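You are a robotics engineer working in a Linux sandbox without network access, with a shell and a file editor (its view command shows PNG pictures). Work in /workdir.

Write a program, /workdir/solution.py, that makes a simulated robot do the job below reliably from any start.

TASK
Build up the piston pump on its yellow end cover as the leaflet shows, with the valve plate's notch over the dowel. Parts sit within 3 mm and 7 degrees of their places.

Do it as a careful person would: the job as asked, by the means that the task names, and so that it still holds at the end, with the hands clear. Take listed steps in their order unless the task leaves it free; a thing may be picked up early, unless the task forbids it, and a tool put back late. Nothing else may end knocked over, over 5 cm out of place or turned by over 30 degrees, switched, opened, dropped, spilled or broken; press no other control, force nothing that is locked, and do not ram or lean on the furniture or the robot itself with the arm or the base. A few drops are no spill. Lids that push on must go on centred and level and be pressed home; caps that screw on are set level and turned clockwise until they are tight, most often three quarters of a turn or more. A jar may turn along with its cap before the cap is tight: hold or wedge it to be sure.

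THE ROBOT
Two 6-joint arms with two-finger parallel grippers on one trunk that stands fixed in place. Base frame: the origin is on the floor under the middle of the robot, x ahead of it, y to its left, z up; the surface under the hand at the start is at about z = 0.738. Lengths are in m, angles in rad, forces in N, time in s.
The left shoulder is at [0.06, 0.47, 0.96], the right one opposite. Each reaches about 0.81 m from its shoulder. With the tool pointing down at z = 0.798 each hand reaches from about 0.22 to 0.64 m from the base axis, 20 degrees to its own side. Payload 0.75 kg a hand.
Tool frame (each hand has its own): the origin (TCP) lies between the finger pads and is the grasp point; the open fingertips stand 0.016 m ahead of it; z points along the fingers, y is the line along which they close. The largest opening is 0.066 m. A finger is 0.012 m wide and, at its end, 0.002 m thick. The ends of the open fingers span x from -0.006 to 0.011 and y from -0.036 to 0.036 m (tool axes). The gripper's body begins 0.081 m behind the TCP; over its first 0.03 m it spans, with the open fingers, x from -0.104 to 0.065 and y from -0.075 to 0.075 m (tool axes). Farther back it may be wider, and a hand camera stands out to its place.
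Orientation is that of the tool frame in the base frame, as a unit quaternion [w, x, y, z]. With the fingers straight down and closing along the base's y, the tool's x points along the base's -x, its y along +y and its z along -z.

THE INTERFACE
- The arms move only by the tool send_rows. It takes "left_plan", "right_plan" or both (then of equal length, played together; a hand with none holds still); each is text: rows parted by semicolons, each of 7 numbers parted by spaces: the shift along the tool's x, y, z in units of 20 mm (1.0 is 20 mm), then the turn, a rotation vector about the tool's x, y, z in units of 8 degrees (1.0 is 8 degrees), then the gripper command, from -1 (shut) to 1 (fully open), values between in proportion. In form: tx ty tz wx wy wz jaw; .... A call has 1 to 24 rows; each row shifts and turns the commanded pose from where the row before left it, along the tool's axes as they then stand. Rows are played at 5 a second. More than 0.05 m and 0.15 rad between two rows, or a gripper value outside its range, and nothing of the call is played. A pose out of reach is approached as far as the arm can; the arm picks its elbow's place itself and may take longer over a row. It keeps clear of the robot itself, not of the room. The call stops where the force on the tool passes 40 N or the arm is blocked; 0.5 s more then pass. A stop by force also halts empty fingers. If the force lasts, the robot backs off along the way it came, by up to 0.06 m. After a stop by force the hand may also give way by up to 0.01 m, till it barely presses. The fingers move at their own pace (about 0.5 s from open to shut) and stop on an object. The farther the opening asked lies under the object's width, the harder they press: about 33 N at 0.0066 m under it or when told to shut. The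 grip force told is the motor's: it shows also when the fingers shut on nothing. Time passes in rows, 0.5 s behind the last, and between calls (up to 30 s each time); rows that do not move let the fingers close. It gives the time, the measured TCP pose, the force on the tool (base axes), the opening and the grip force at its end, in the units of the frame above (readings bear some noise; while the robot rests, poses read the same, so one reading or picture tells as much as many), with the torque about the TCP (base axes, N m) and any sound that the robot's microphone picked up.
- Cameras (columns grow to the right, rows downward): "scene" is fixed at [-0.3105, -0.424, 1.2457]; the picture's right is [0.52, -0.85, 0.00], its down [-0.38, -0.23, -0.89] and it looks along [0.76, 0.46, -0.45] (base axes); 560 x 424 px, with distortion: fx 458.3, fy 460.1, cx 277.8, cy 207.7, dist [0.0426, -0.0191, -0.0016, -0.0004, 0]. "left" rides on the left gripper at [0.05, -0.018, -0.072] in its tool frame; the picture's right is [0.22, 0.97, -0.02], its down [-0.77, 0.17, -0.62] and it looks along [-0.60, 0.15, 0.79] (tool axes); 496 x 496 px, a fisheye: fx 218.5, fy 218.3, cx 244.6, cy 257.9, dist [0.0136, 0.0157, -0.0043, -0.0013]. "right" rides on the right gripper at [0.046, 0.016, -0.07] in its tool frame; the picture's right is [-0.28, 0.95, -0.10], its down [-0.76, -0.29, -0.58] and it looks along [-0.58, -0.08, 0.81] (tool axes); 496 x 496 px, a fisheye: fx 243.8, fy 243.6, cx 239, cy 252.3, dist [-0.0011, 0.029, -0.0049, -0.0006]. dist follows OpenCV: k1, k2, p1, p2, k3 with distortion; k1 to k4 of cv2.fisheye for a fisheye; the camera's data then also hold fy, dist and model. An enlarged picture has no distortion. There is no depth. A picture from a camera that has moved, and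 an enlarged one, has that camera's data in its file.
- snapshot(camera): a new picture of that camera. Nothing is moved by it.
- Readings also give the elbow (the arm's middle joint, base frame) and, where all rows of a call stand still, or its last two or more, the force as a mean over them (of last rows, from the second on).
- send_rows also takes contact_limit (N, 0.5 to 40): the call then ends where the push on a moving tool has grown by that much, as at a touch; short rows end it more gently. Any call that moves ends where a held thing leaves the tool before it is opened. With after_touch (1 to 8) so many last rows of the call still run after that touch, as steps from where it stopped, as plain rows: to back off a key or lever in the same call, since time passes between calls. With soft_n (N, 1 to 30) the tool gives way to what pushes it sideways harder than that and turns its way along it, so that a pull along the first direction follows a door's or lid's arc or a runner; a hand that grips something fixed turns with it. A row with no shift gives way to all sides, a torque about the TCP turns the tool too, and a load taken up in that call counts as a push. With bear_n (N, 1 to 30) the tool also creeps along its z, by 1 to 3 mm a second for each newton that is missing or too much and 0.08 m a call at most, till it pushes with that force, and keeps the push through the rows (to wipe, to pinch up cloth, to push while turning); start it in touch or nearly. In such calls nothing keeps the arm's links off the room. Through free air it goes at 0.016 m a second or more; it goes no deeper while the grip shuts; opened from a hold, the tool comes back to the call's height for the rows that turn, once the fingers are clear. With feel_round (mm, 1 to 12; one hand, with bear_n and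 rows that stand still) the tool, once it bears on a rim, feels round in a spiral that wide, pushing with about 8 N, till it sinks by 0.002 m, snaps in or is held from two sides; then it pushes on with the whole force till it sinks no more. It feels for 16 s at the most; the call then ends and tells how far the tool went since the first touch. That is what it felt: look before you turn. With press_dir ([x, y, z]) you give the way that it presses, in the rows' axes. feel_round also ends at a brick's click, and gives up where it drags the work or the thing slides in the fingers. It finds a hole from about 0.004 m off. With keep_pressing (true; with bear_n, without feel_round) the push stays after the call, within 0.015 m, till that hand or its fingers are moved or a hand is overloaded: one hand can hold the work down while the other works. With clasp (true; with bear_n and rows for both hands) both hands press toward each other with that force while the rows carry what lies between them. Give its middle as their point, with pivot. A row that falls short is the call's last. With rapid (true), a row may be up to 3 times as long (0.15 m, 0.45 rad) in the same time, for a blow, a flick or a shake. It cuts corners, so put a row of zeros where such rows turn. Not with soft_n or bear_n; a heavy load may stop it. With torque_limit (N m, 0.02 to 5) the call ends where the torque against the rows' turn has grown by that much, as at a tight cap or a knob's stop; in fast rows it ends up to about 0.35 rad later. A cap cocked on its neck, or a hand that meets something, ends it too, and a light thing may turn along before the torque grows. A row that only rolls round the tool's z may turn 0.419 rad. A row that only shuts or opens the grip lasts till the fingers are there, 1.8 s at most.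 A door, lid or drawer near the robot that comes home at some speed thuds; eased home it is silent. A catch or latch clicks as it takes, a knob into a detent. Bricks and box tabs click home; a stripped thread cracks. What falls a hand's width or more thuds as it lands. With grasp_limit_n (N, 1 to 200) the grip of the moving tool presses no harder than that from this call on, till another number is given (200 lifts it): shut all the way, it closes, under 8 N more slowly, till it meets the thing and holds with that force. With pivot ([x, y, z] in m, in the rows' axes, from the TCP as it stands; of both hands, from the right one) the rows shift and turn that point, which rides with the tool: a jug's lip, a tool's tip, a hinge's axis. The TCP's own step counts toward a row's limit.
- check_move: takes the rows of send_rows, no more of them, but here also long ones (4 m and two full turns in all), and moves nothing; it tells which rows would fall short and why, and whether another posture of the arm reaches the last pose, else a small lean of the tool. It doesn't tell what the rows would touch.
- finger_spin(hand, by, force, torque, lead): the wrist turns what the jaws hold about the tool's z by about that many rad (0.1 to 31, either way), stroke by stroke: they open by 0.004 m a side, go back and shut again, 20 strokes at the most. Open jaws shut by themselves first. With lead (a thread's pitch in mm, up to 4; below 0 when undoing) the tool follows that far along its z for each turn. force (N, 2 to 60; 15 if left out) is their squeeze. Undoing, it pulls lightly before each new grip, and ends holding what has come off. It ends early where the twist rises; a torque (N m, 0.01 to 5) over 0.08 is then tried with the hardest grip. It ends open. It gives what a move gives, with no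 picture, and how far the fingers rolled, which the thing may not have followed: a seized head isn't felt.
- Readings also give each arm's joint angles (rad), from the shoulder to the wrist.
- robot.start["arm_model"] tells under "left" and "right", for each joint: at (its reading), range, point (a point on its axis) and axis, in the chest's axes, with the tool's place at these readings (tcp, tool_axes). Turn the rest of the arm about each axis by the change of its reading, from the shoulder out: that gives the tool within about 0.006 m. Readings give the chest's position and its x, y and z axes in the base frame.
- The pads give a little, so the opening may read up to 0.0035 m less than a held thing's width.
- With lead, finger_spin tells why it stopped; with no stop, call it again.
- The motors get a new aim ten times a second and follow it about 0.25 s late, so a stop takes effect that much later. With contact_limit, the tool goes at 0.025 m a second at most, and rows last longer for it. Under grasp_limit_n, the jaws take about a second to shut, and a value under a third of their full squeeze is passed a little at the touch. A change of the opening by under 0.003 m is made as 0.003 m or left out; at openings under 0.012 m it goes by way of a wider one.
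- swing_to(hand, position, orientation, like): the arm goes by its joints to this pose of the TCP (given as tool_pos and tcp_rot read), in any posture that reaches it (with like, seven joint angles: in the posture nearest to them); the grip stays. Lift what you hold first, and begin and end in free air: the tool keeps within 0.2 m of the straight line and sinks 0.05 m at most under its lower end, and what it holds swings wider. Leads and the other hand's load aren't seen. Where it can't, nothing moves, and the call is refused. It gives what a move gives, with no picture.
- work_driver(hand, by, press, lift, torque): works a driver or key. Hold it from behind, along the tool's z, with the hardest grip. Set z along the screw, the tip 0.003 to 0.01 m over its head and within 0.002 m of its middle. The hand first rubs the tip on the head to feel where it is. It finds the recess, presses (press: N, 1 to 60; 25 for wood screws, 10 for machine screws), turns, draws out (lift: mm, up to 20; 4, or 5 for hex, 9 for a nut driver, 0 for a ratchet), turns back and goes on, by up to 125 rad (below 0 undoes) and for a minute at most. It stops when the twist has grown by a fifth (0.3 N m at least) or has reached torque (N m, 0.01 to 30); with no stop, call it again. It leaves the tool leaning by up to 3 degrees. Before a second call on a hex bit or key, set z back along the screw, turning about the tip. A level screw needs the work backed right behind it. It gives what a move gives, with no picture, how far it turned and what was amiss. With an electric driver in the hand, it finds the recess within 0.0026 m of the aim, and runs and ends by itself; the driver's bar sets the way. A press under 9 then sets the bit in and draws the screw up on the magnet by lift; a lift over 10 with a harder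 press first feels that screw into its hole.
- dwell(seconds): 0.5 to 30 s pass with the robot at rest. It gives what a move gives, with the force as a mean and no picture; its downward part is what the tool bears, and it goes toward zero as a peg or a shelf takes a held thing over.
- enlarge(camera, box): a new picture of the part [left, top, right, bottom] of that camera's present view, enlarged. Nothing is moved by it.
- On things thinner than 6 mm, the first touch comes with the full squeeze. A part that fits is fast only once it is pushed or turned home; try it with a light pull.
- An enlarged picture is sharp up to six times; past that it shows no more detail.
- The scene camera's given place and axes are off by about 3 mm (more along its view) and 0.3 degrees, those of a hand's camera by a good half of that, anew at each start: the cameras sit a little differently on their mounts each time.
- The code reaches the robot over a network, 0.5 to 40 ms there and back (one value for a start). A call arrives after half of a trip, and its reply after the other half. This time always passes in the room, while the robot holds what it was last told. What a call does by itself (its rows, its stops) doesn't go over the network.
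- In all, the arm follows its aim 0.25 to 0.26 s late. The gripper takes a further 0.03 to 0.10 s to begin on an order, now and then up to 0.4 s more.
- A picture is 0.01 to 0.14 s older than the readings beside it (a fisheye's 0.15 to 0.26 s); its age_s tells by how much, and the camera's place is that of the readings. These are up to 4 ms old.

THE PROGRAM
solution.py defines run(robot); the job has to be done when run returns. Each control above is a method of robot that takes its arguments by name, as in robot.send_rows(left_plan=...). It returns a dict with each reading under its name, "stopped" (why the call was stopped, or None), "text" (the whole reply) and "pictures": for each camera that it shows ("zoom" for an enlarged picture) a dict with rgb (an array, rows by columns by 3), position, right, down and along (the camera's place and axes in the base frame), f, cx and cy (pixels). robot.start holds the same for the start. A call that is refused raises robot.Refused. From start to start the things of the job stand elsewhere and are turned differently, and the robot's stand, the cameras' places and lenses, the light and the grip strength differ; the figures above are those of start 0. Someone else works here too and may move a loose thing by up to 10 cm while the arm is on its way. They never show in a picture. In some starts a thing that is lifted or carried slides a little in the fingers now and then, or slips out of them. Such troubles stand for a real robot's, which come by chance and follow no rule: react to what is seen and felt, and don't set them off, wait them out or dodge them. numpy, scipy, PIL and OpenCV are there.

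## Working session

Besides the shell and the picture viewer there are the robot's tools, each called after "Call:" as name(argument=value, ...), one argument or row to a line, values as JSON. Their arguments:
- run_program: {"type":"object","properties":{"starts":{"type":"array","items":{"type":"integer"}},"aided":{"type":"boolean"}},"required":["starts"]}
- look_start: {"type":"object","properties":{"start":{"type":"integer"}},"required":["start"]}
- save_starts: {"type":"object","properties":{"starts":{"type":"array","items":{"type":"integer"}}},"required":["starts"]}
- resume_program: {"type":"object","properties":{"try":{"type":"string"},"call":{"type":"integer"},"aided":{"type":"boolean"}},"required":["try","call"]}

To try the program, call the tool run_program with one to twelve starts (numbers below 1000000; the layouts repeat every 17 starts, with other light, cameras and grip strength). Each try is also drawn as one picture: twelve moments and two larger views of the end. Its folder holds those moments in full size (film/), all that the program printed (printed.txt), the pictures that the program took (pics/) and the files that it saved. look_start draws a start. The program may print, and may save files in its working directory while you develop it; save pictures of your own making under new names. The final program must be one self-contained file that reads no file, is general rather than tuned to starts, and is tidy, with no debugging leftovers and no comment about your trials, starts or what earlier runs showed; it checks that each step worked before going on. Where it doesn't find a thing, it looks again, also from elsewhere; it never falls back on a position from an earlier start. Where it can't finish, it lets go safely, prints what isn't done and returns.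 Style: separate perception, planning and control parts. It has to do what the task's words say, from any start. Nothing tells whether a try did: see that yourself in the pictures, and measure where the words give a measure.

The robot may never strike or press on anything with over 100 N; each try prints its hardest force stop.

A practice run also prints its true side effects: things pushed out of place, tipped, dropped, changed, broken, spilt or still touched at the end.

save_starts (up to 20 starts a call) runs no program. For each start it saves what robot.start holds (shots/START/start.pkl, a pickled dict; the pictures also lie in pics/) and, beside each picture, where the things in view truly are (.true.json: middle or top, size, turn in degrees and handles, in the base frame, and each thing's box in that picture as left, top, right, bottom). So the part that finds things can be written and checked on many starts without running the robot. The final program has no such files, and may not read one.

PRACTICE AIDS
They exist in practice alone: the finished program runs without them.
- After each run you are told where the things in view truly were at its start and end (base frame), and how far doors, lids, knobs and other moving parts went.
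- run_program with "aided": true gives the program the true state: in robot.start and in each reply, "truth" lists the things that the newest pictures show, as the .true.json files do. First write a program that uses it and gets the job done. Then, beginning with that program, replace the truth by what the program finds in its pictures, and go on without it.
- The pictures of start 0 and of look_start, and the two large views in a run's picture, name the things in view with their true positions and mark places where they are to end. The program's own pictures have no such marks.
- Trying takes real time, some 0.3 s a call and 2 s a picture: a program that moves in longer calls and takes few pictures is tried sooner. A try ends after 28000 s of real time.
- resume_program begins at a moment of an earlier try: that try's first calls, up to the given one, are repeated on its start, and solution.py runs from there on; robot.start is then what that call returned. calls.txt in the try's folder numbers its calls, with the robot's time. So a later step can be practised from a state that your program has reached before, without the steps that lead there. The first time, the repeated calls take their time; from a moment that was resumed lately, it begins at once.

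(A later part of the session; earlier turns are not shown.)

View /workdir/v/b.png

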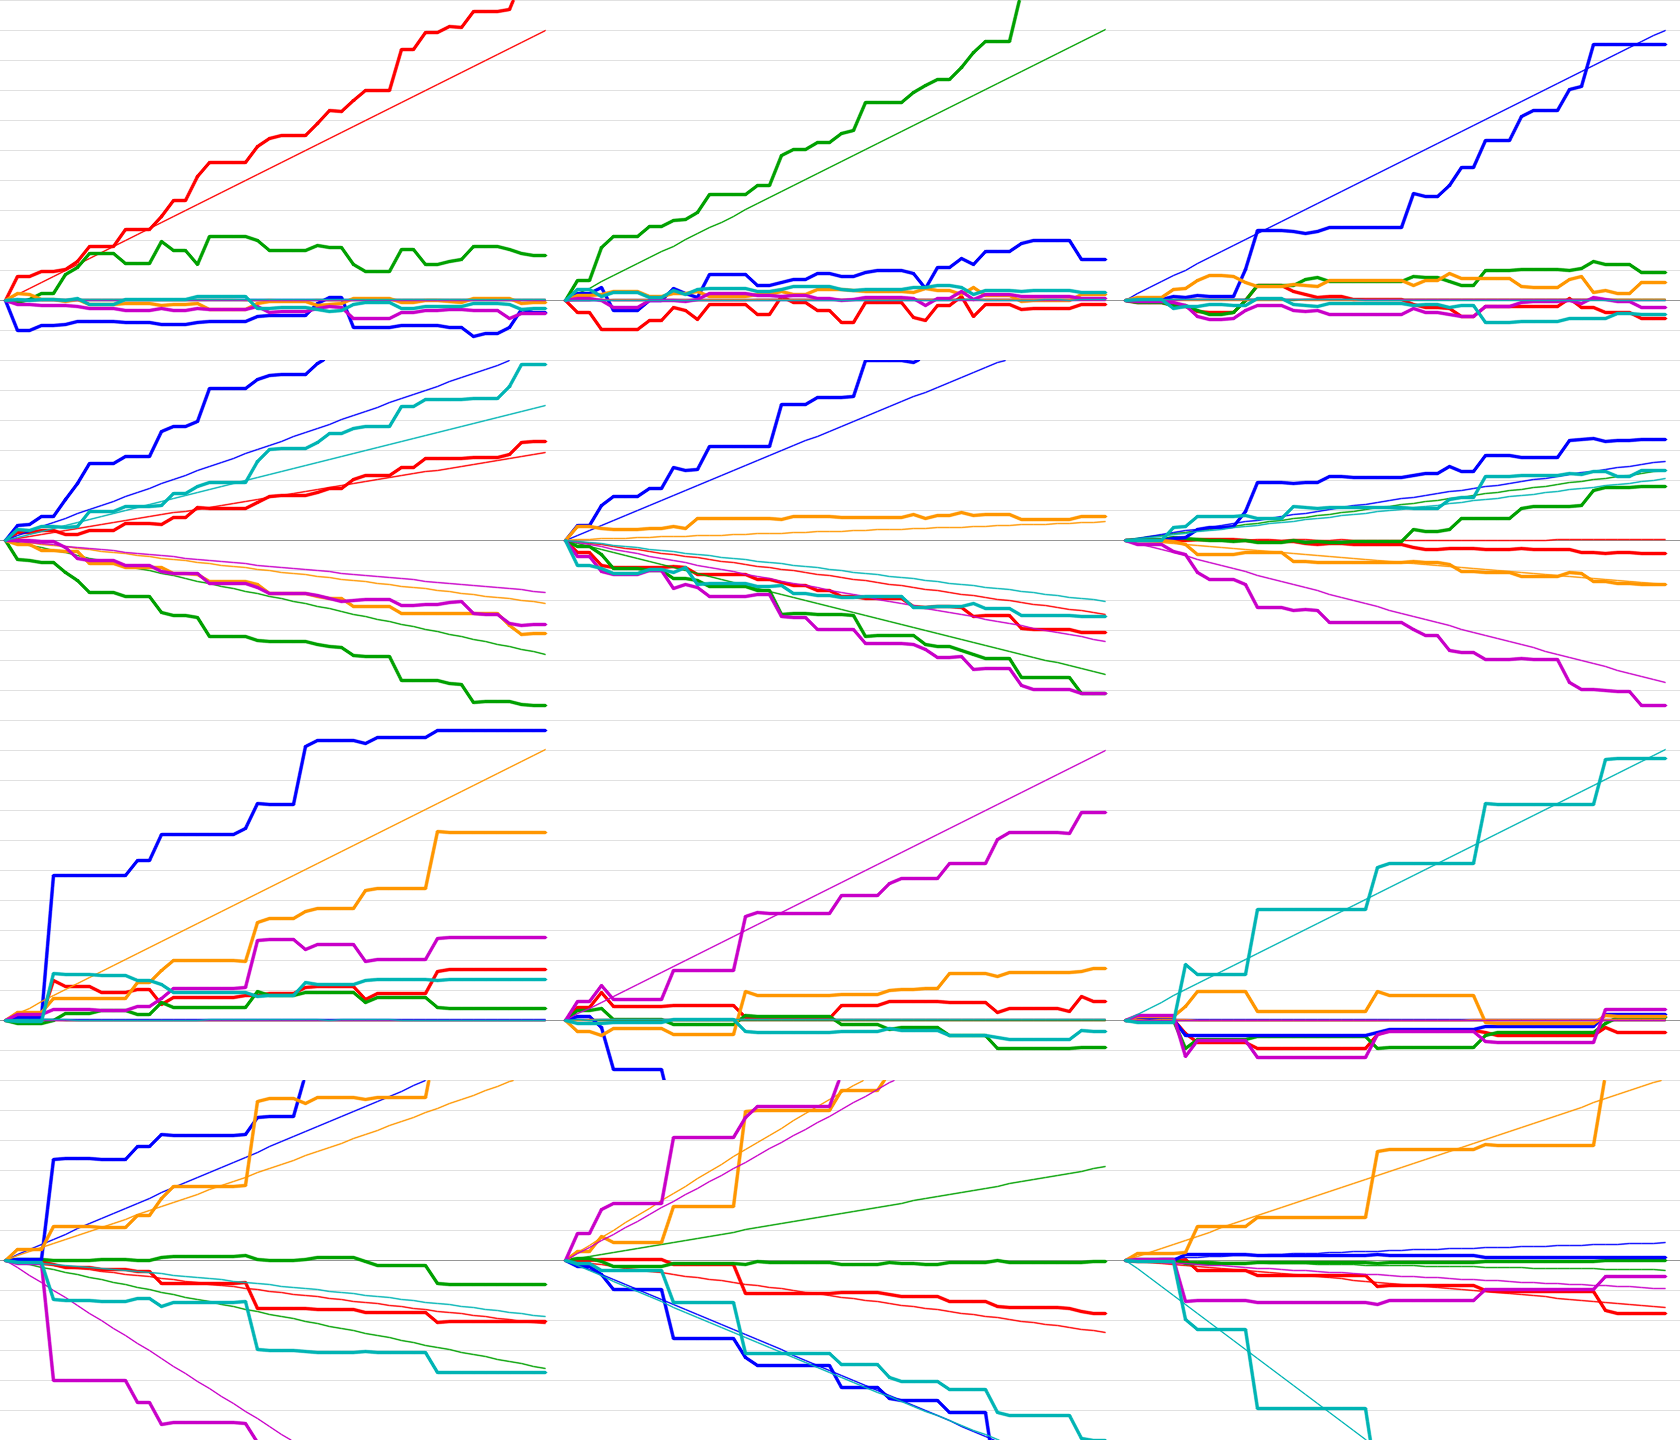

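```bash
cd /workdir && wc -l src/* dev/* tools/* && cat src/10_geometry.py src/20_parts.py
```

```text
  226 src/10_geometry.py
   86 src/20_parts.py
  265 src/30_views.py
  115 src/35_calibration.py
  100 src/40_bench.py
  203 src/50_planning.py
  210 src/60_control.py
  206 src/70_job.py
    8 src/90_run.py
   28 dev/aided.py
   55 dev/hooks.py
   11 dev/x1.py
    3 tools/build.sh
   23 tools/fits.py
   14 tools/lib.py
   15 tools/mont.py
    3 tools/sub.py
   13 tools/truth.py
 1584 total
"""Build up the rotating group of an axial piston pump on its end cover.

The parts go on in the leaflet's order: valve plate, drive shaft, cylinder barrel, spring, ball
guide, retainer plate, seven pistons, thrust plate.

Geometry     rigid motions, the arms' kinematics and the shapes of the hand and the parts.
Perception   finds parts by fitting their edges in the hand cameras' pictures, and learns from
             the same fits how far the hands truly lie from their readings.
Planning     chooses hands, grips and paths that are within reach and clear of everything.
Control      drives the soft arms along those paths and closes the loop on their readings.
Job          looks, picks, fits and checks, one part after the other.
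"""
import itertools
from dataclasses import dataclass

import cv2
import numpy as np

# ------------------------------------------------------------------------------------------------
# Geometry
# ------------------------------------------------------------------------------------------------

MM = 1e-3
DEG = np.pi / 180
TURN = 2 * np.pi
UP = np.array([0.0, 0.0, 1.0])
SIDE = {"left": -1, "right": 1}
OTHER = {"left": "right", "right": "left"}
norm = np.linalg.norm


def rot_x(angle):
    c, s = np.cos(angle), np.sin(angle)
    return np.array([[1, 0, 0], [0, c, -s], [0, s, c]])


def rot_y(angle):
    c, s = np.cos(angle), np.sin(angle)
    return np.array([[c, 0, s], [0, 1, 0], [-s, 0, c]])


def rot_z(angle):
    c, s = np.cos(angle), np.sin(angle)
    return np.array([[c, -s, 0], [s, c, 0], [0, 0, 1]])


def wrap(angle, period=TURN):
    return (angle + period / 2) % period - period / 2


def skew(v):
    return np.array([[0, -v[2], v[1]], [v[2], 0, -v[0]], [-v[1], v[0], 0]])


def make_pose(rotation, position=(0, 0, 0)):
    pose = np.eye(4)
    pose[:3, :3] = rotation
    pose[:3, 3] = position
    return pose


def upright(position, yaw=0.0):
    return make_pose(rot_z(yaw), position)


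def shifted(pose, shift):
    return make_pose(pose[:3, :3], pose[:3, 3] + shift)


def inverse(pose):
    return make_pose(pose[:3, :3].T, -pose[:3, 3] @ pose[:3, :3])


def apply(pose, points):
    return np.asarray(points) @ pose[:3, :3].T + pose[:3, 3]


def to_pose(motion):
    """The pose given by a shift and a rotation vector."""
    return make_pose(cv2.Rodrigues(np.array(motion[3:], float))[0], motion[:3])


def to_motion(pose):
    """The shift and the rotation vector of a pose."""
    r = pose[:3, :3]
    axis = np.array([r[2, 1] - r[1, 2], r[0, 2] - r[2, 0], r[1, 0] - r[0, 1]]) / 2
    sine = norm(axis) + 1e-15
    return np.concatenate([pose[:3, 3], axis * np.arctan2(sine, (np.trace(r) - 1) / 2) / sine])


def adjoint(pose):
    """Carries small motions from the pose's own axes into the outer frame."""
    matrix = np.zeros((6, 6))
    matrix[:3, :3] = matrix[3:, 3:] = pose[:3, :3]
    matrix[:3, 3:] = skew(pose[:3, 3]) @ pose[:3, :3]
    return matrix


def yaw_of(pose):
    return np.arctan2(pose[1, 0] - pose[0, 1], pose[0, 0] + pose[1, 1])


def tilt_of(pose):
    return np.arctan2(norm(pose[:2, 2]), pose[2, 2])


def level_distance(a, b):
    return norm(a[:2, 3] - b[:2, 3])


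def direction(heading):
    return np.array([np.cos(heading), np.sin(heading), 0.0])


def tool_rotation(heading, lean):
    """Fingers down, leaning toward the heading, with the hand's camera on top."""
    return rot_z(heading) @ rot_y(-lean) @ np.diag([1.0, -1.0, -1.0])


def heading_of(tool):
    return np.arctan2(tool[0, 1], -tool[1, 1])


class Chain:
    """Nominal kinematics of one arm."""

    UPPER_ARM = np.hypot(0.3, 0.05955)
    ELBOW_BEND = np.arctan2(0.05955, 0.3)
    FOREARM = 0.3
    HAND = 0.19974
    ELBOW_MASS, WRIST_MASS, HAND_MASS = 0.85, 0.55, 0.6
    LOWER = np.array([-3.05, -1.8, 0.25, -3.05, -1.83, -3.05])
    UPPER = np.array([3.05, 1.22, 3.1, 3.05, 2.19, 3.05])

    def __init__(self, hand):
        self.side = SIDE[hand]
        self.shoulder = np.array([0.06, -self.side * 0.47, 0.96])

    def _links(self, q):
        base = rot_z(self.side * q[0])
        elbow = self.shoulder + base @ rot_y(q[1] + self.ELBOW_BEND)[:, 2] * self.UPPER_ARM
        forearm = base @ rot_y(q[1] + q[2] - np.pi / 2) @ rot_x(self.side * q[3])
        wrist = elbow + forearm[:, 0] * self.FOREARM
        hand = forearm @ rot_y(q[4] + np.pi / 2) @ rot_z(self.side * q[5])
        return base, elbow, forearm, wrist, make_pose(hand, wrist + hand[:, 2] * self.HAND)

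    def _axes(self, base, forearm, tool):
        return np.array([self.side * UP, base[:, 1], base[:, 1],
                         self.side * forearm[:, 0], forearm[:, 1], self.side * tool[:3, 2]])

    def forward(self, q):
        return self._links(q)[-1]

    def screws(self, q):
        """Each joint's motion per radian, as columns in the base frame."""
        base, elbow, forearm, wrist, tool = self._links(q)
        axes = self._axes(base, forearm, tool)
        points = np.array([self.shoulder, self.shoulder, elbow, wrist, wrist, wrist])
        return np.vstack([np.cross(points, axes).T, axes.T])

    def weight_torques(self, q, load):
        """Joint torques from the weight of the arm and of its load (kg)."""
        base, elbow, forearm, wrist, tool = self._links(q)
        mass = self.WRIST_MASS + self.HAND_MASS + load
        at_wrist = (self.HAND_MASS * (apply(tool, [-0.025, 0, -0.09]) - wrist)
                    + load * (tool[:3, 3] - wrist))
        at_elbow = at_wrist + mass * (wrist - elbow)
        at_shoulder = at_elbow + (mass + self.ELBOW_MASS) * (elbow - self.shoulder)
        moments = np.array([at_shoulder, at_shoulder, at_elbow, at_wrist, at_wrist, at_wrist])
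        axes = self._axes(base, forearm, tool)
        return 9.81 * (axes[:, 1] * moments[:, 0] - axes[:, 0] * moments[:, 1])

    def wrist(self, tool):
        """The wrist's bearing, distance and height, seen from the shoulder."""
        x, y, z = tool[:3, 3] - tool[:3, 2] * self.HAND - self.shoulder
        return np.array([np.arctan2(y, x), np.hypot(x, y), z])

    def bearing(self, position):
        return np.arctan2(position[1] - self.shoulder[1], position[0] - self.shoulder[0])

    def solve(self, tool):
        """Joint angles for a tool pose; out of reach, the arm is stretched toward it."""
        bearing, distance, height = self.wrist(tool)
        a, b = self.UPPER_ARM, self.FOREARM
        span = min(max(np.hypot(distance, height), 0.05), a + b - 1e-6)
        shoulder = np.arctan2(distance, height) - np.arccos((a * a + span**2 - b * b) / (2 * a * span))
        elbow = np.arccos((span**2 - a * a - b * b) / (2 * a * b))
        m = (rot_z(bearing) @ rot_y(shoulder + elbow - np.pi / 2)).T @ tool[:3, :3]
        return np.array([self.side * bearing, shoulder - self.ELBOW_BEND, elbow + self.ELBOW_BEND,
                         self.side * np.arctan2(m[1, 2], -m[2, 2]),
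                         np.arctan2(np.hypot(m[1, 2], m[2, 2]), m[0, 2]),
                         self.side * np.arctan2(m[0, 1], -m[0, 0])])


CHAINS = {hand: Chain(hand) for hand in SIDE}

FULL_OPENING = 0.066
FINGER_END = 0.016


def finger_section(back, opening, side):
    """Corners, in the tool frame, of a finger's cross-section that far back from its end."""
    low, high = -0.8 * MM - 0.38 * back, 9.2 * MM + 0.22 * back
    inner, outer = opening / 2 + 0.08 * back, opening / 2 + 1.6 * MM + 0.38 * back
    return np.array([[x, side * y, FINGER_END - back]
                     for x, y in ((low, inner), (high, inner), (high, outer), (low, outer))])


@dataclass
class Solid:
    """A prism hanging down from its pose: a rectangle of the half sizes, grown by the radius."""

    pose: np.ndarray
    height: float
    radius: float = 0.0
    half: tuple = (0.0, 0.0)

    def distances(self, points):
        local = (points - self.pose[:3, 3]) @ self.pose[:3, :3]
        x, y = abs(local[:, 0]) - self.half[0], abs(local[:, 1]) - self.half[1]
        aside = corner_distance(x, y) - self.radius
        return corner_distance(aside, abs(local[:, 2] + self.height / 2) - self.height / 2)


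def corner_distance(a, b):
    return np.hypot(np.maximum(a, 0), np.maximum(b, 0)) + np.minimum(np.maximum(a, b), 0)


def arc(radius, z=0.0, centre=(0.0, 0.0), start=0.0, end=TURN, polarity=0, wall=0.0):
    """Edge samples on a level arc given in mm: position, tangent, polarity and wall.

    The polarity is 1 where the inside is known to be the brighter side, -1 for the outside.
    A wall of that depth under the arc faces outward, or inward if negative; where the camera
    sees it, the outline runs along its foot.
    """
    count = int(np.clip(5 * radius, 30, 90) * (end - start) / TURN)
    angle = start + (np.arange(count) + 0.5) * (end - start) / count
    c, s, one = np.cos(angle), np.sin(angle), np.ones(count)
    return np.column_stack([(centre[0] + radius * c) * MM, (centre[1] + radius * s) * MM,
                            z * MM * one, -s, c, 0 * one, polarity * one, wall * MM * one])


def line(start, end, count=6):
    """Edge samples on a straight line given in mm."""
    start, along = np.array(start) * MM, np.subtract(end, start) * MM
    return np.array([[*(start + along * (i + 0.5) / count), *(along / norm(along)), 0, 0]
                     for i in range(count)])


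BORES = [19.5 * MM * direction(TURN / 4 + i * TURN / 7) for i in range(7)]
DOWEL = np.array([0.0, -25.0, 3.0]) * MM


def bore_edges(radius):
    return np.vstack([arc(radius, centre=bore / MM) for bore in BORES])


@dataclass(eq=False)
class Kind:
    """A kind of part. Its frame lies in the middle of its top face, with z up."""

    name: str
    radius: float
    height: float
    mass: float
    curves: list          # groups of edge samples, all of which show on the real thing
    symmetry: int         # number of equal turns; 0 for a plain round part
    supports: tuple       # heights over the table at which its foot may stand while it is loose
    grip_depth: float = 0.0   # how far under the top the fingers end

    def __post_init__(self):
        self.edges = np.vstack(self.curves)
        self.groups = np.repeat(np.arange(len(self.curves)), [len(c) for c in self.curves])

    def edges_from(self, eye):
        """The edge samples as they show from a point in the part's frame."""
        edges = self.edges.copy()
        outward = np.cross(edges[:, 3:6], UP)
        facing = ((eye - edges[:, :3]) * outward).sum(1) * edges[:, 7] > 0
        edges[facing, 2] -= abs(edges[facing, 7])
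        return edges


ON_PEDESTAL = (18 * MM,)
ON_TABLE_OR_BOARD = (0.0, 9 * MM)

COVER = Kind("end cover", 70 * MM, 32 * MM, 0.0,
             [arc(40.9), np.vstack([arc(4.15, centre=c, polarity=-1)
                                    for c in itertools.product((-44, 44), repeat=2)])],
             4, (0.0,))
VALVE = Kind("valve plate", 29 * MM, 8 * MM, 0.1,
             [arc(28.6, start=-80 * DEG, end=260 * DEG), arc(13.3),
              np.vstack([arc(r, start=a - 48 * DEG, end=a + 48 * DEG)
                         for r in (16.1, 23) for a in (0, np.pi)]),
              np.vstack([line((-3, -28, 0), (-3, -23.5, 0)), line((3, -28, 0), (3, -23.5, 0)),
                         line((-2.5, -23, 0), (2.5, -23, 0))])],
             1, ON_PEDESTAL, 6.5 * MM)
SHAFT = Kind("drive shaft", 7.5 * MM, 130 * MM, 0.17,
             [arc(5.5), arc(7.5, z=-2)], 0, (4 * MM,), 20 * MM)
BARREL = Kind("cylinder barrel", 29 * MM, 44 * MM, 0.5,
              [arc(28.45), arc(8.9), bore_edges(6.6)], 7, ON_TABLE_OR_BOARD, 20 * MM)
SPRING = Kind("spring", 11 * MM, 12 * MM, 0.01,
              [arc(10.9, z=-1.3, wall=9.4), arc(8.4, z=-1.3, wall=-9.4)],
              0, ON_TABLE_OR_BOARD, 9 * MM)
GUIDE = Kind("ball guide", 12 * MM, 16 * MM, 0.02,
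             [arc(8.1), arc(9.2), arc(12, z=-8, wall=8)], 0, ON_TABLE_OR_BOARD, 13.5 * MM)
RETAINER = Kind("retainer plate", 29 * MM, 5 * MM, 0.05,
                [arc(28.85), arc(10.3), bore_edges(6.25)], 7, ON_PEDESTAL, 7 * MM)
PISTON = Kind("piston", 7.5 * MM, 55 * MM, 0.04,
              [arc(7.05), arc(5.2, polarity=-1), arc(4.37, polarity=1)], 0, (0.0, 4 * MM), 7 * MM)
THRUST = Kind("thrust plate", 29 * MM, 10 * MM, 0.18,
              [arc(28.45), arc(9.5)], 0, ON_PEDESTAL, 9.5 * MM)
```

```bash
cd /workdir && cat src/30_views.py src/35_calibration.py src/40_bench.py
```

```text
# ------------------------------------------------------------------------------------------------
# Perception: pictures and edge fitting
# ------------------------------------------------------------------------------------------------

def sample(image, pixels):
    """Bilinear samples of an image at a 2-D array of pixel positions; zero outside."""
    return cv2.remap(image, pixels.astype(np.float32), None, cv2.INTER_LINEAR)


def camera_pose(picture):
    u, _, v = np.linalg.svd(np.array([picture["right"], picture["down"], picture["along"]]).T)
    return make_pose(u @ v, picture["position"])


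class Lens:
    """Maps points in a camera's frame to pixels."""

    FIELD = 1.08

    def __init__(self, picture):
        self.focal = np.array([picture["f"], picture.get("fy", picture["f"])])
        self.centre = np.array([picture["cx"], picture["cy"]]) - 0.5
        self.fisheye = picture["dist"] if picture.get("model") == "fisheye" else None
        self.size = picture["rgb"].shape[0]

    def project(self, points):
        points = np.asarray(points)
        if self.fisheye is None:
            scale = 1 / np.maximum(points[..., 2], MM)
        else:
            radius = np.hypot(points[..., 0], points[..., 1]) + 1e-12
            angle = np.minimum(np.arctan2(radius, points[..., 2]), 1.6)
            scale = angle * np.polyval([*self.fisheye[::-1], 1], angle**2) / radius
        return points[..., :2] * scale[..., None] * self.focal + self.centre


@dataclass
class Stance:
    """How an arm stood when it took a picture."""

    hand: str
    joints: np.ndarray
    load: float


class View:
    """A hand camera's picture, with a mask of the pixels that nothing is known to hide."""

    def __init__(self, picture, stance, mount, opening):
        self.rgb = np.asarray(picture["rgb"], np.uint8)
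        self.lens = Lens(picture)
        self.stance = stance
        self.clear = np.zeros(self.rgb.shape[:2], np.uint8)
        self.clear[3:-3, 3:-3] = 1
        if self.lens.fisheye is not None:
            rows, columns = np.indices(self.clear.shape)
            radius = np.hypot(columns - self.lens.centre[0], rows - self.lens.centre[1])
            self.clear[radius > Lens.FIELD * self.lens.focal[0]] = 0
        for side in (-1, 1):
            sections = [apply(inverse(mount), finger_section(back, opening, side))
                        for back in np.linspace(-0.001, 0.075, 7)]
            for near, far in zip(sections, sections[1:]):
                self.hide(np.vstack([near, far]), margin=0.008)

    def hide(self, points, margin=0.003):
        """Masks a convex body, given by points in the camera's frame, with a margin in rad."""
        hull = cv2.convexHull(np.clip(self.lens.project(points), -2e4, 2e4).astype(np.int32))
        cv2.fillConvexPoly(self.clear, hull, 0)
        cv2.polylines(self.clear, [hull], True, 0, int(2 * margin * self.lens.focal[0]) + 1)

    def hide_cylinder(self, top, radius, height):
        rim = arc(radius / MM)[:, :3]
        self.hide(apply(top, np.vstack([rim, rim - height * UP])))

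    def shows(self, points):
        return sample(self.clear, self.lens.project(points)[None])[0] > 0

    def flatten(self, plane, half, step):
        """The picture and its mask, drawn onto a square of the plane (a pose in the camera's frame)."""
        count = int(round(half / step))
        ticks = np.arange(-count, count + 1) * step
        points = (plane[:3, 3] + ticks[None, :, None] * plane[:3, 0]
                  + ticks[:, None, None] * plane[:3, 1])
        pixels = self.lens.project(points)
        image = self.rgb.astype(np.float32)
        shrink = step * self.lens.focal[0] / norm(plane[:3, 3])
        if shrink > 1.3:
            image = cv2.GaussianBlur(image, (0, 0), 0.4 * shrink)
        return sample(image, pixels), sample(self.clear, pixels)


def gradients(image, blur):
    smooth = cv2.GaussianBlur(image.astype(np.float32), (0, 0), blur)
    return cv2.Scharr(smooth, -1, 1, 0) / 32, cv2.Scharr(smooth, -1, 0, 1) / 32


def edge_field(image, clear):
    """Each pixel's edge direction as a doubled angle, of length one where the edge is distinct."""
    gx, gy = gradients(image, 0.6)
    add = np.ones((1, 3), np.float32)
    xx, yy, xy = (cv2.transform(product, add) for product in (gx * gx, gy * gy, gx * gy))
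    weight = clear / (xx + yy + 40)
    return cv2.merge([(xx - yy) * weight, 2 * xy * weight])


def edge_template(kind, yaw, eye, step):
    """The edge field that a part would leave on the plane of its top, seen from the eye."""
    turned = kind.edges_from(eye @ rot_z(yaw))[:, :3] @ rot_z(yaw).T
    flat = eye[:2] + (turned[:, :2] - eye[:2]) * (eye[2] / (eye[2] - turned[:, 2:]))
    angle = 2 * (np.arctan2(kind.edges[:, 4], kind.edges[:, 3]) + yaw) + np.pi
    reach = int(kind.radius / step) + 3
    cells = np.clip(np.round(flat / step).astype(int) + reach, 0, 2 * reach)
    template = np.zeros((2 * reach + 1, 2 * reach + 1, 2), np.float32)
    np.add.at(template, (cells[:, 1], cells[:, 0]), np.column_stack([np.cos(angle), np.sin(angle)]))
    return cv2.GaussianBlur(template, (0, 0), 0.6) / len(angle)


def match_scores(field, kind, yaws, eye, step):
    """For each cell of an edge field, how well the part fits there and at which of the yaws."""
    templates = [edge_template(kind, yaw, eye, step) for yaw in yaws]
    reach = len(templates[0]) // 2
    padded = cv2.copyMakeBorder(field, reach, reach, reach, reach, cv2.BORDER_CONSTANT)
    scores = np.array([cv2.matchTemplate(padded, t, cv2.TM_CCORR) for t in templates])
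    return scores.max(0), np.asarray(yaws)[scores.argmax(0)]


def peaks(scores, count, spacing):
    """The best cells (row, column) of a score map, no two nearer than the spacing."""
    scores = scores.copy()
    for _ in range(count):
        row, column = np.unravel_index(scores.argmax(), scores.shape)
        yield row, column
        cv2.circle(scores, (int(column), int(row)), int(spacing), -1, -1)


def all_yaws(kind, spacing):
    if not kind.symmetry:
        return [0.0]
    period = TURN / kind.symmetry
    return wrap(np.linspace(0, period, int(np.ceil(period / spacing)), endpoint=False), period)


def search(view, kind, guess, reach, yaws):
    """The likeliest pose of a part in the plane of the guess, within that reach of it."""
    step = kind.radius / 28
    field = edge_field(*view.flatten(guess, kind.radius + reach, step))
    scores, best_yaw = match_scores(field, kind, yaws, inverse(guess)[:3, 3], step)
    offsets = (np.dstack(np.indices(scores.shape)[::-1]) - len(scores) // 2) * step
    scores[norm(offsets, axis=2) > reach] = -1
    cell = np.unravel_index(scores.argmax(), scores.shape)
    return guess @ upright([*offsets[cell], 0], best_yaw[cell])


@dataclass
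class Fit:
    """A part's pose in a camera's frame.

    The edges' misfit after a small motion in the part's own axes is weights @ motion + misfit.
    """

    pose: np.ndarray
    weights: np.ndarray
    misfit: np.ndarray
    quality: float
    stance: Stance

    def residual(self, pose):
        return self.weights @ to_motion(inverse(self.pose) @ pose) + self.misfit

    def blend(self, guess, spread):
        """The pose that agrees best with the edges and with a guess of that spread."""
        rows = np.vstack([self.weights, np.diag(1 / np.asarray(spread))])
        wanted = np.concatenate([-self.residual(guess), np.zeros(6)])
        return guess @ to_pose(np.linalg.lstsq(rows, wanted, rcond=None)[0])


def spread_of(level, height, tilt, yaw):
    return np.array([level, level, height, tilt, tilt, yaw])


def project_edges(lens, edges, pose):
    """Pixels and normals of edge samples, and their shift along these per motion of the part."""
    points, tangents = apply(pose, edges[:, :3]), edges[:, 3:6] @ pose[:3, :3].T
    flat = points[:, :2] / points[:, 2:]
    along = (tangents[:, :2] - flat * tangents[:, 2:]) * lens.focal
    normals = along[:, ::-1] * [1, -1] / norm(along, axis=1, keepdims=True)
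    scaled = normals * lens.focal
    slope = (np.column_stack([scaled, -(scaled * flat).sum(1)]) / points[:, 2:]) @ pose[:3, :3]
    return lens.project(points), normals, np.hstack([slope, np.cross(edges[:, :3], slope)])


def find_edges(slopes, pixels, normals, polarity, reach):
    """For each sample, the distance to the best edge along its normal, and whether there is one."""
    steps = np.arange(-np.ceil(reach) - 1, np.ceil(reach) + 1.1, 0.5)
    probes = pixels[:, None] + steps[None, :, None] * normals[:, None]
    gx, gy = (sample(slope, probes) for slope in slopes)
    across = gx * normals[:, None, :1] + gy * normals[:, None, 1:]
    strength = norm(across, axis=2)
    usable = ((strength**2 > 0.8 * (gx**2 + gy**2).sum(2)) & (strength > 2.5)
              & (across.sum(2) * polarity[:, None] >= 0) & (abs(steps) <= reach))
    crest = (strength >= np.roll(strength, 1, 1)) & (strength > np.roll(strength, -1, 1))
    score = usable * crest * np.sqrt(strength) * np.exp(-0.7 * (steps / reach)**2)
    best, rows = np.clip(score.argmax(1), 2, len(steps) - 3), np.arange(len(pixels))
    before, at, after = (strength[rows, best + i] for i in (-2, 0, 2))
    fine = np.clip(0.5 * (before - after) / np.minimum(before - 2 * at + after, -1e-3), -0.7, 0.7)
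    return steps[best] + fine, score.max(1) > 0


def fit_edges(view, kind, guess, spread):
    """Refines a part's pose in an enlarged picture; None if too little of it shows."""
    slopes = gradients(view.rgb, 0.8)
    pixel = norm(guess[:3, 3]) / view.lens.focal[0]
    tolerance = max(1.0, 0.16 * MM / pixel)
    widest = max((0.3 * MM + kind.radius / 18) / pixel, 2 * tolerance)
    pose = guess
    for reach in np.geomspace(widest, 2 * tolerance, 7):
        edges = kind.edges_from(inverse(pose)[:3, 3])
        shown = view.shows(apply(pose, edges[:, :3]))
        if shown.mean() < 0.25:
            return None
        edges = edges[shown]
        pixels, normals, jacobian = project_edges(view.lens, edges, pose)
        offset, found = find_edges(slopes, pixels, normals, edges[:, 6], reach)
        motion, drift = np.zeros(6), to_motion(inverse(guess) @ pose)
        for _ in range(4):
            weight = found / (1 + (4 * (offset - jacobian @ motion) / reach)**2) / tolerance**2
            information = (jacobian.T * weight) @ jacobian
            motion = np.linalg.solve(information + np.diag(spread**-2.0),
                                     jacobian.T @ (weight * offset) - drift / spread**2)
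        pose = pose @ to_pose(motion)
    rest = offset - jacobian @ motion
    good = found & (abs(rest) < tolerance)
    shares = [good[kind.groups[shown] == group].mean() for group in range(len(kind.curves))
              if (kind.groups[shown] == group).sum() >= 6]
    values, axes = np.linalg.eigh(information + 1e-6 * np.eye(6))
    weights = (axes * np.sqrt(values)).T
    misfit = -np.linalg.solve(weights.T, jacobian.T @ (weight * rest))
    # An edge seen a little too wide or narrow all round reads as a change of distance.
    blur = weights[:, :3] @ inverse(pose)[:3, 3] * (0.03 * MM + 0.15 * pixel) / kind.radius
    soften = np.linalg.inv(np.linalg.cholesky(np.eye(6) + np.outer(blur, blur)))
    quality = (good.mean() + min(shares, default=0)) / 2 * min(1.0, 0.6 + shown.mean())
    return Fit(pose, soften @ weights, soften @ misfit, quality, view.stance)


def locate(view, kind, guess, reach, yaws, lifts=(0.0,), tilt=0.5 * DEG):
    """The best fit of a part near a guess, tried at each of the lifts above it, or None."""
    spread = spread_of(3 * MM, 5 * MM, tilt, 0.1)
    fits = [fit_edges(view, kind, search(view, kind, guess @ upright(lift * UP), reach, yaws), spread)
            for lift in lifts]
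    return max(filter(None, fits), key=lambda fit: fit.quality, default=None)


def dowel_scores(view, cover):
    """How sharply something stands out at each of the four places where the dowel may be."""
    scores = np.full(4, np.nan)
    for quarter in range(4):
        plane = cover @ upright(rot_z(quarter * TURN / 4) @ DOWEL)
        image, clear = view.flatten(plane, 5 * MM, 0.4 * MM)
        if clear.all():
            grey = np.log(image.mean(2) + 30)
            detail = cv2.GaussianBlur(grey, (0, 0), 0.8) - cv2.GaussianBlur(grey, (0, 0), 2.0)
            scores[quarter] = abs(detail[6:-6, 6:-6]).mean()
    return scores


# ------------------------------------------------------------------------------------------------
# Perception: where the hands truly are
# ------------------------------------------------------------------------------------------------

@dataclass(eq=False)
class Landmark:
    """An upright part for as long as it stands in one place."""

    state: np.ndarray   # x, y, z, yaw
    level: float = None   # height of its top over the table, where that is known

    @property
    def pose(self):
        return upright(self.state[:3], self.state[3])


class Calibration:
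    """Adjusts the arms' errors, the table's height and the landmarks to all sightings at once."""

    OFFSET, YIELD, MOUNT, BASE = (slice(6 * i, 6 * i + 6) for i in range(4))
    ARM_SPREAD = np.concatenate([np.array([1.2, 0.7, 0.7, 2.5, 2.5, 2.5]) * DEG,
                                 np.array([0.01, 0.1, 0.15, 0.6, 0.6, 0.6]) * DEG,
                                 [0.9 * MM] * 3, [0.2 * DEG] * 3, [3 * MM] * 3, [0.3 * DEG] * 3])
    CAMERA_NOISE = np.array([0.5 * MM] * 3 + [0.14 * DEG] * 3)
    USUAL_TABLE = 0.738
    ARMS = {"left": slice(0, 24), "right": slice(24, 48)}
    TABLE = 48

    def __init__(self, mounts):
        self.nominal_mounts = mounts
        self.errors = {hand: np.zeros(24) for hand in SIDE}
        self.table = self.USUAL_TABLE
        self.landmarks = []
        self.sightings = []

    def base(self, hand):
        shoulder = upright(CHAINS[hand].shoulder)
        return shoulder @ to_pose(self.errors[hand][self.BASE]) @ inverse(shoulder)

    def mount(self, hand):
        return self.nominal_mounts[hand] @ to_pose(self.errors[hand][self.MOUNT])

    def _joint_errors(self, hand, joints, load):
        errors = self.errors[hand]
        return errors[self.OFFSET] + errors[self.YIELD] * CHAINS[hand].weight_torques(joints, load)

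    def tool(self, stance):
        """The tool's true pose."""
        joints = stance.joints + self._joint_errors(stance.hand, stance.joints, stance.load)
        return self.base(stance.hand) @ CHAINS[stance.hand].forward(joints)

    def camera(self, stance):
        return self.tool(stance) @ self.mount(stance.hand)

    def joints(self, hand, tool, load=0.0):
        """The joint readings at which the tool truly has that pose."""
        joints = CHAINS[hand].solve(inverse(self.base(hand)) @ tool)
        return joints - self._joint_errors(hand, joints, load)

    def add(self, fit, landmark):
        if landmark not in self.landmarks:
            self.landmarks.append(landmark)
        noise = fit.weights @ adjoint(inverse(fit.pose)) * self.CAMERA_NOISE
        soften = np.linalg.inv(np.linalg.cholesky(np.eye(6) + noise @ noise.T))
        self.sightings.append((fit, soften, landmark))
        for _ in range(8):
            if self._improve() < 1e-3:
                break

    def _camera_jacobian(self, stance, camera):
        chain = CHAINS[stance.hand]
        screws = chain.screws(stance.joints + self.errors[stance.hand][self.OFFSET])
        return np.hstack([screws, screws * chain.weight_torques(stance.joints, stance.load),
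                          adjoint(camera), adjoint(upright(chain.shoulder))])

    def _improve(self):
        """One robust Gauss-Newton step; returns its size."""
        places = {mark: self.TABLE + 1 + 4 * i + np.arange(4) for i, mark in enumerate(self.landmarks)}
        spread = np.concatenate([self.ARM_SPREAD, self.ARM_SPREAD, [0.012],
                                 *[[0.05, 0.05, 0.02, 0.1]] * len(places)])
        normal = np.diag(spread**-2.0)
        gradient = normal @ np.concatenate([self.errors["left"], self.errors["right"],
                                            [self.table - self.USUAL_TABLE], np.zeros(4 * len(places))])

        def include(columns, jacobian, residual):
            weight = 1 / (1 + residual @ residual / 12)
            normal[np.ix_(columns, columns)] += weight * jacobian.T @ jacobian
            gradient[columns] += weight * jacobian.T @ residual

        for mark, columns in places.items():
            if mark.level is not None:
                gap = mark.state[2:3] - self.table - mark.level
                include([self.TABLE, columns[2]], np.array([[-1, 1]]) / (0.4 * MM), gap / (0.4 * MM))
        cameras = {}
        for fit, soften, mark in self.sightings:
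            key = fit.stance.joints.tobytes()
            if key not in cameras:
                camera = self.camera(fit.stance)
                cameras[key] = inverse(camera), self._camera_jacobian(fit.stance, camera)
            to_camera, camera_jacobian = cameras[key]
            pose = mark.pose
            own = np.zeros((6, 4))
            own[:3, :3], own[5, 3] = pose[:3, :3].T, 1
            jacobian = np.hstack([-adjoint(inverse(pose)) @ camera_jacobian, own])
            include(np.r_[self.ARMS[fit.stance.hand], places[mark]], soften @ fit.weights @ jacobian,
                    soften @ fit.residual(to_camera @ pose))
        step = -np.linalg.solve(normal, gradient)
        for hand, columns in self.ARMS.items():
            self.errors[hand] += step[columns]
        self.table += step[self.TABLE]
        for mark, columns in places.items():
            mark.state += step[columns]
        return abs(step[:self.TABLE]).max()


# ------------------------------------------------------------------------------------------------
# Perception: what stands on the bench
# ------------------------------------------------------------------------------------------------

GOOD_FIT = 0.5


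@dataclass(eq=False)
class Thing:
    kind: Kind
    pose: np.ndarray
    mark: Landmark = None
    fitted: bool = False

    @property
    def top(self):
        return self.pose[:3, 3]

    @property
    def solid(self):
        if self.kind is COVER:
            return Solid(self.pose, COVER.height, half=(0.064, 0.056))
        return Solid(self.pose, self.kind.height, self.kind.radius)


class Bench:
    """The robot's knowledge of the parts, kept up to date by looking at them."""

    def __init__(self, calibration):
        self.calibration = calibration
        self.things = []
        self.fixtures = []

    def all(self, kind, fitted=None):
        return [t for t in self.things if t.kind is kind and fitted in (None, t.fitted)]

    def one(self, kind):
        return next(iter(self.all(kind)), None)

    def solids(self, without=None):
        table = Solid(upright([0.6, 0, self.calibration.table]), 0.2, half=(2, 2))
        return [table, *self.fixtures, *(t.solid for t in self.things if t is not without)]

    def view(self, arm, pose, radius):
        """An enlarged view round a pose, with the held part and taller neighbours masked."""
        view = arm.zoom(pose[:3, 3], radius)
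        if view:
            to_camera = inverse(self.calibration.camera(view.stance))
            for thing in self.things:
                above = thing.top[2] - pose[2, 3]
                if thing is arm.held:
                    view.hide_cylinder(inverse(self.calibration.mount(arm.hand)) @ arm.hold,
                                       thing.kind.radius, thing.kind.height)
                elif above > 3 * MM and thing.kind is not COVER and level_distance(thing.pose, pose) < 0.1:
                    view.hide_cylinder(to_camera @ thing.pose, thing.kind.radius,
                                       min(above, thing.kind.height))
        return view

    def measure(self, arm, kind, pose, reach, yaws=None, lifts=(0.0,), tilt=0.5 * DEG):
        """A good fit of a part near that pose, or None."""
        view = self.view(arm, pose, kind.radius + reach)
        if view is None:
            return None
        guess = inverse(self.calibration.camera(view.stance)) @ pose
        fit = locate(view, kind, guess, reach, all_yaws(kind, 4 * DEG) if yaws is None else yaws, lifts, tilt)
        return fit if fit and fit.quality > GOOD_FIT else None

    def record(self, thing, fit, stays=1.5 * MM):
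        """Takes in a fit of an upright thing; farther off than `stays`, it has been moved."""
        seen = self.calibration.camera(fit.stance) @ fit.pose
        if (thing.mark is None or level_distance(seen, thing.mark.pose) > stays
                or abs(wrap(yaw_of(seen) - thing.mark.state[3])) * thing.kind.radius > stays):
            thing.mark = Landmark(np.append(seen[:3, 3], yaw_of(seen)))
        if not thing.fitted and thing.kind is not PISTON:
            foot = seen[2, 3] - thing.kind.height - self.calibration.table
            thing.mark.level = min(thing.kind.supports, key=lambda s: abs(s - foot)) + thing.kind.height
        self.calibration.add(fit, thing.mark)
        camera = self.calibration.camera(fit.stance)
        thing.pose = camera @ fit.blend(inverse(camera) @ thing.mark.pose,
                                        spread_of(0.01, 0.4 * MM, 0.15 * DEG, 0.2))

    def observe(self, arm, thing, reach=8 * MM, yaws=None):
        """Looks at an upright thing again; tells whether it is there."""
        fit = self.measure(arm, thing.kind, thing.pose, reach, yaws)
        if fit:
            self.record(thing, fit)
        return fit is not None

    def observe_held(self, arm):
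        """Measures how the held part sits in the fingers; tells whether it was seen."""
        kind, mount = arm.held.kind, self.calibration.mount(arm.hand)
        view = arm.zoom((arm.tool @ arm.hold)[:3, 3], kind.radius + 6 * MM)
        yaws = np.arange(-12, 13, 4) * DEG if kind.symmetry else [0.0]
        fit = locate(view, kind, inverse(mount) @ arm.hold, 6 * MM, yaws, tilt=2 * DEG)
        if fit is None or fit.quality < GOOD_FIT:
            return False
        arm.hold = mount @ fit.pose
        return True
```

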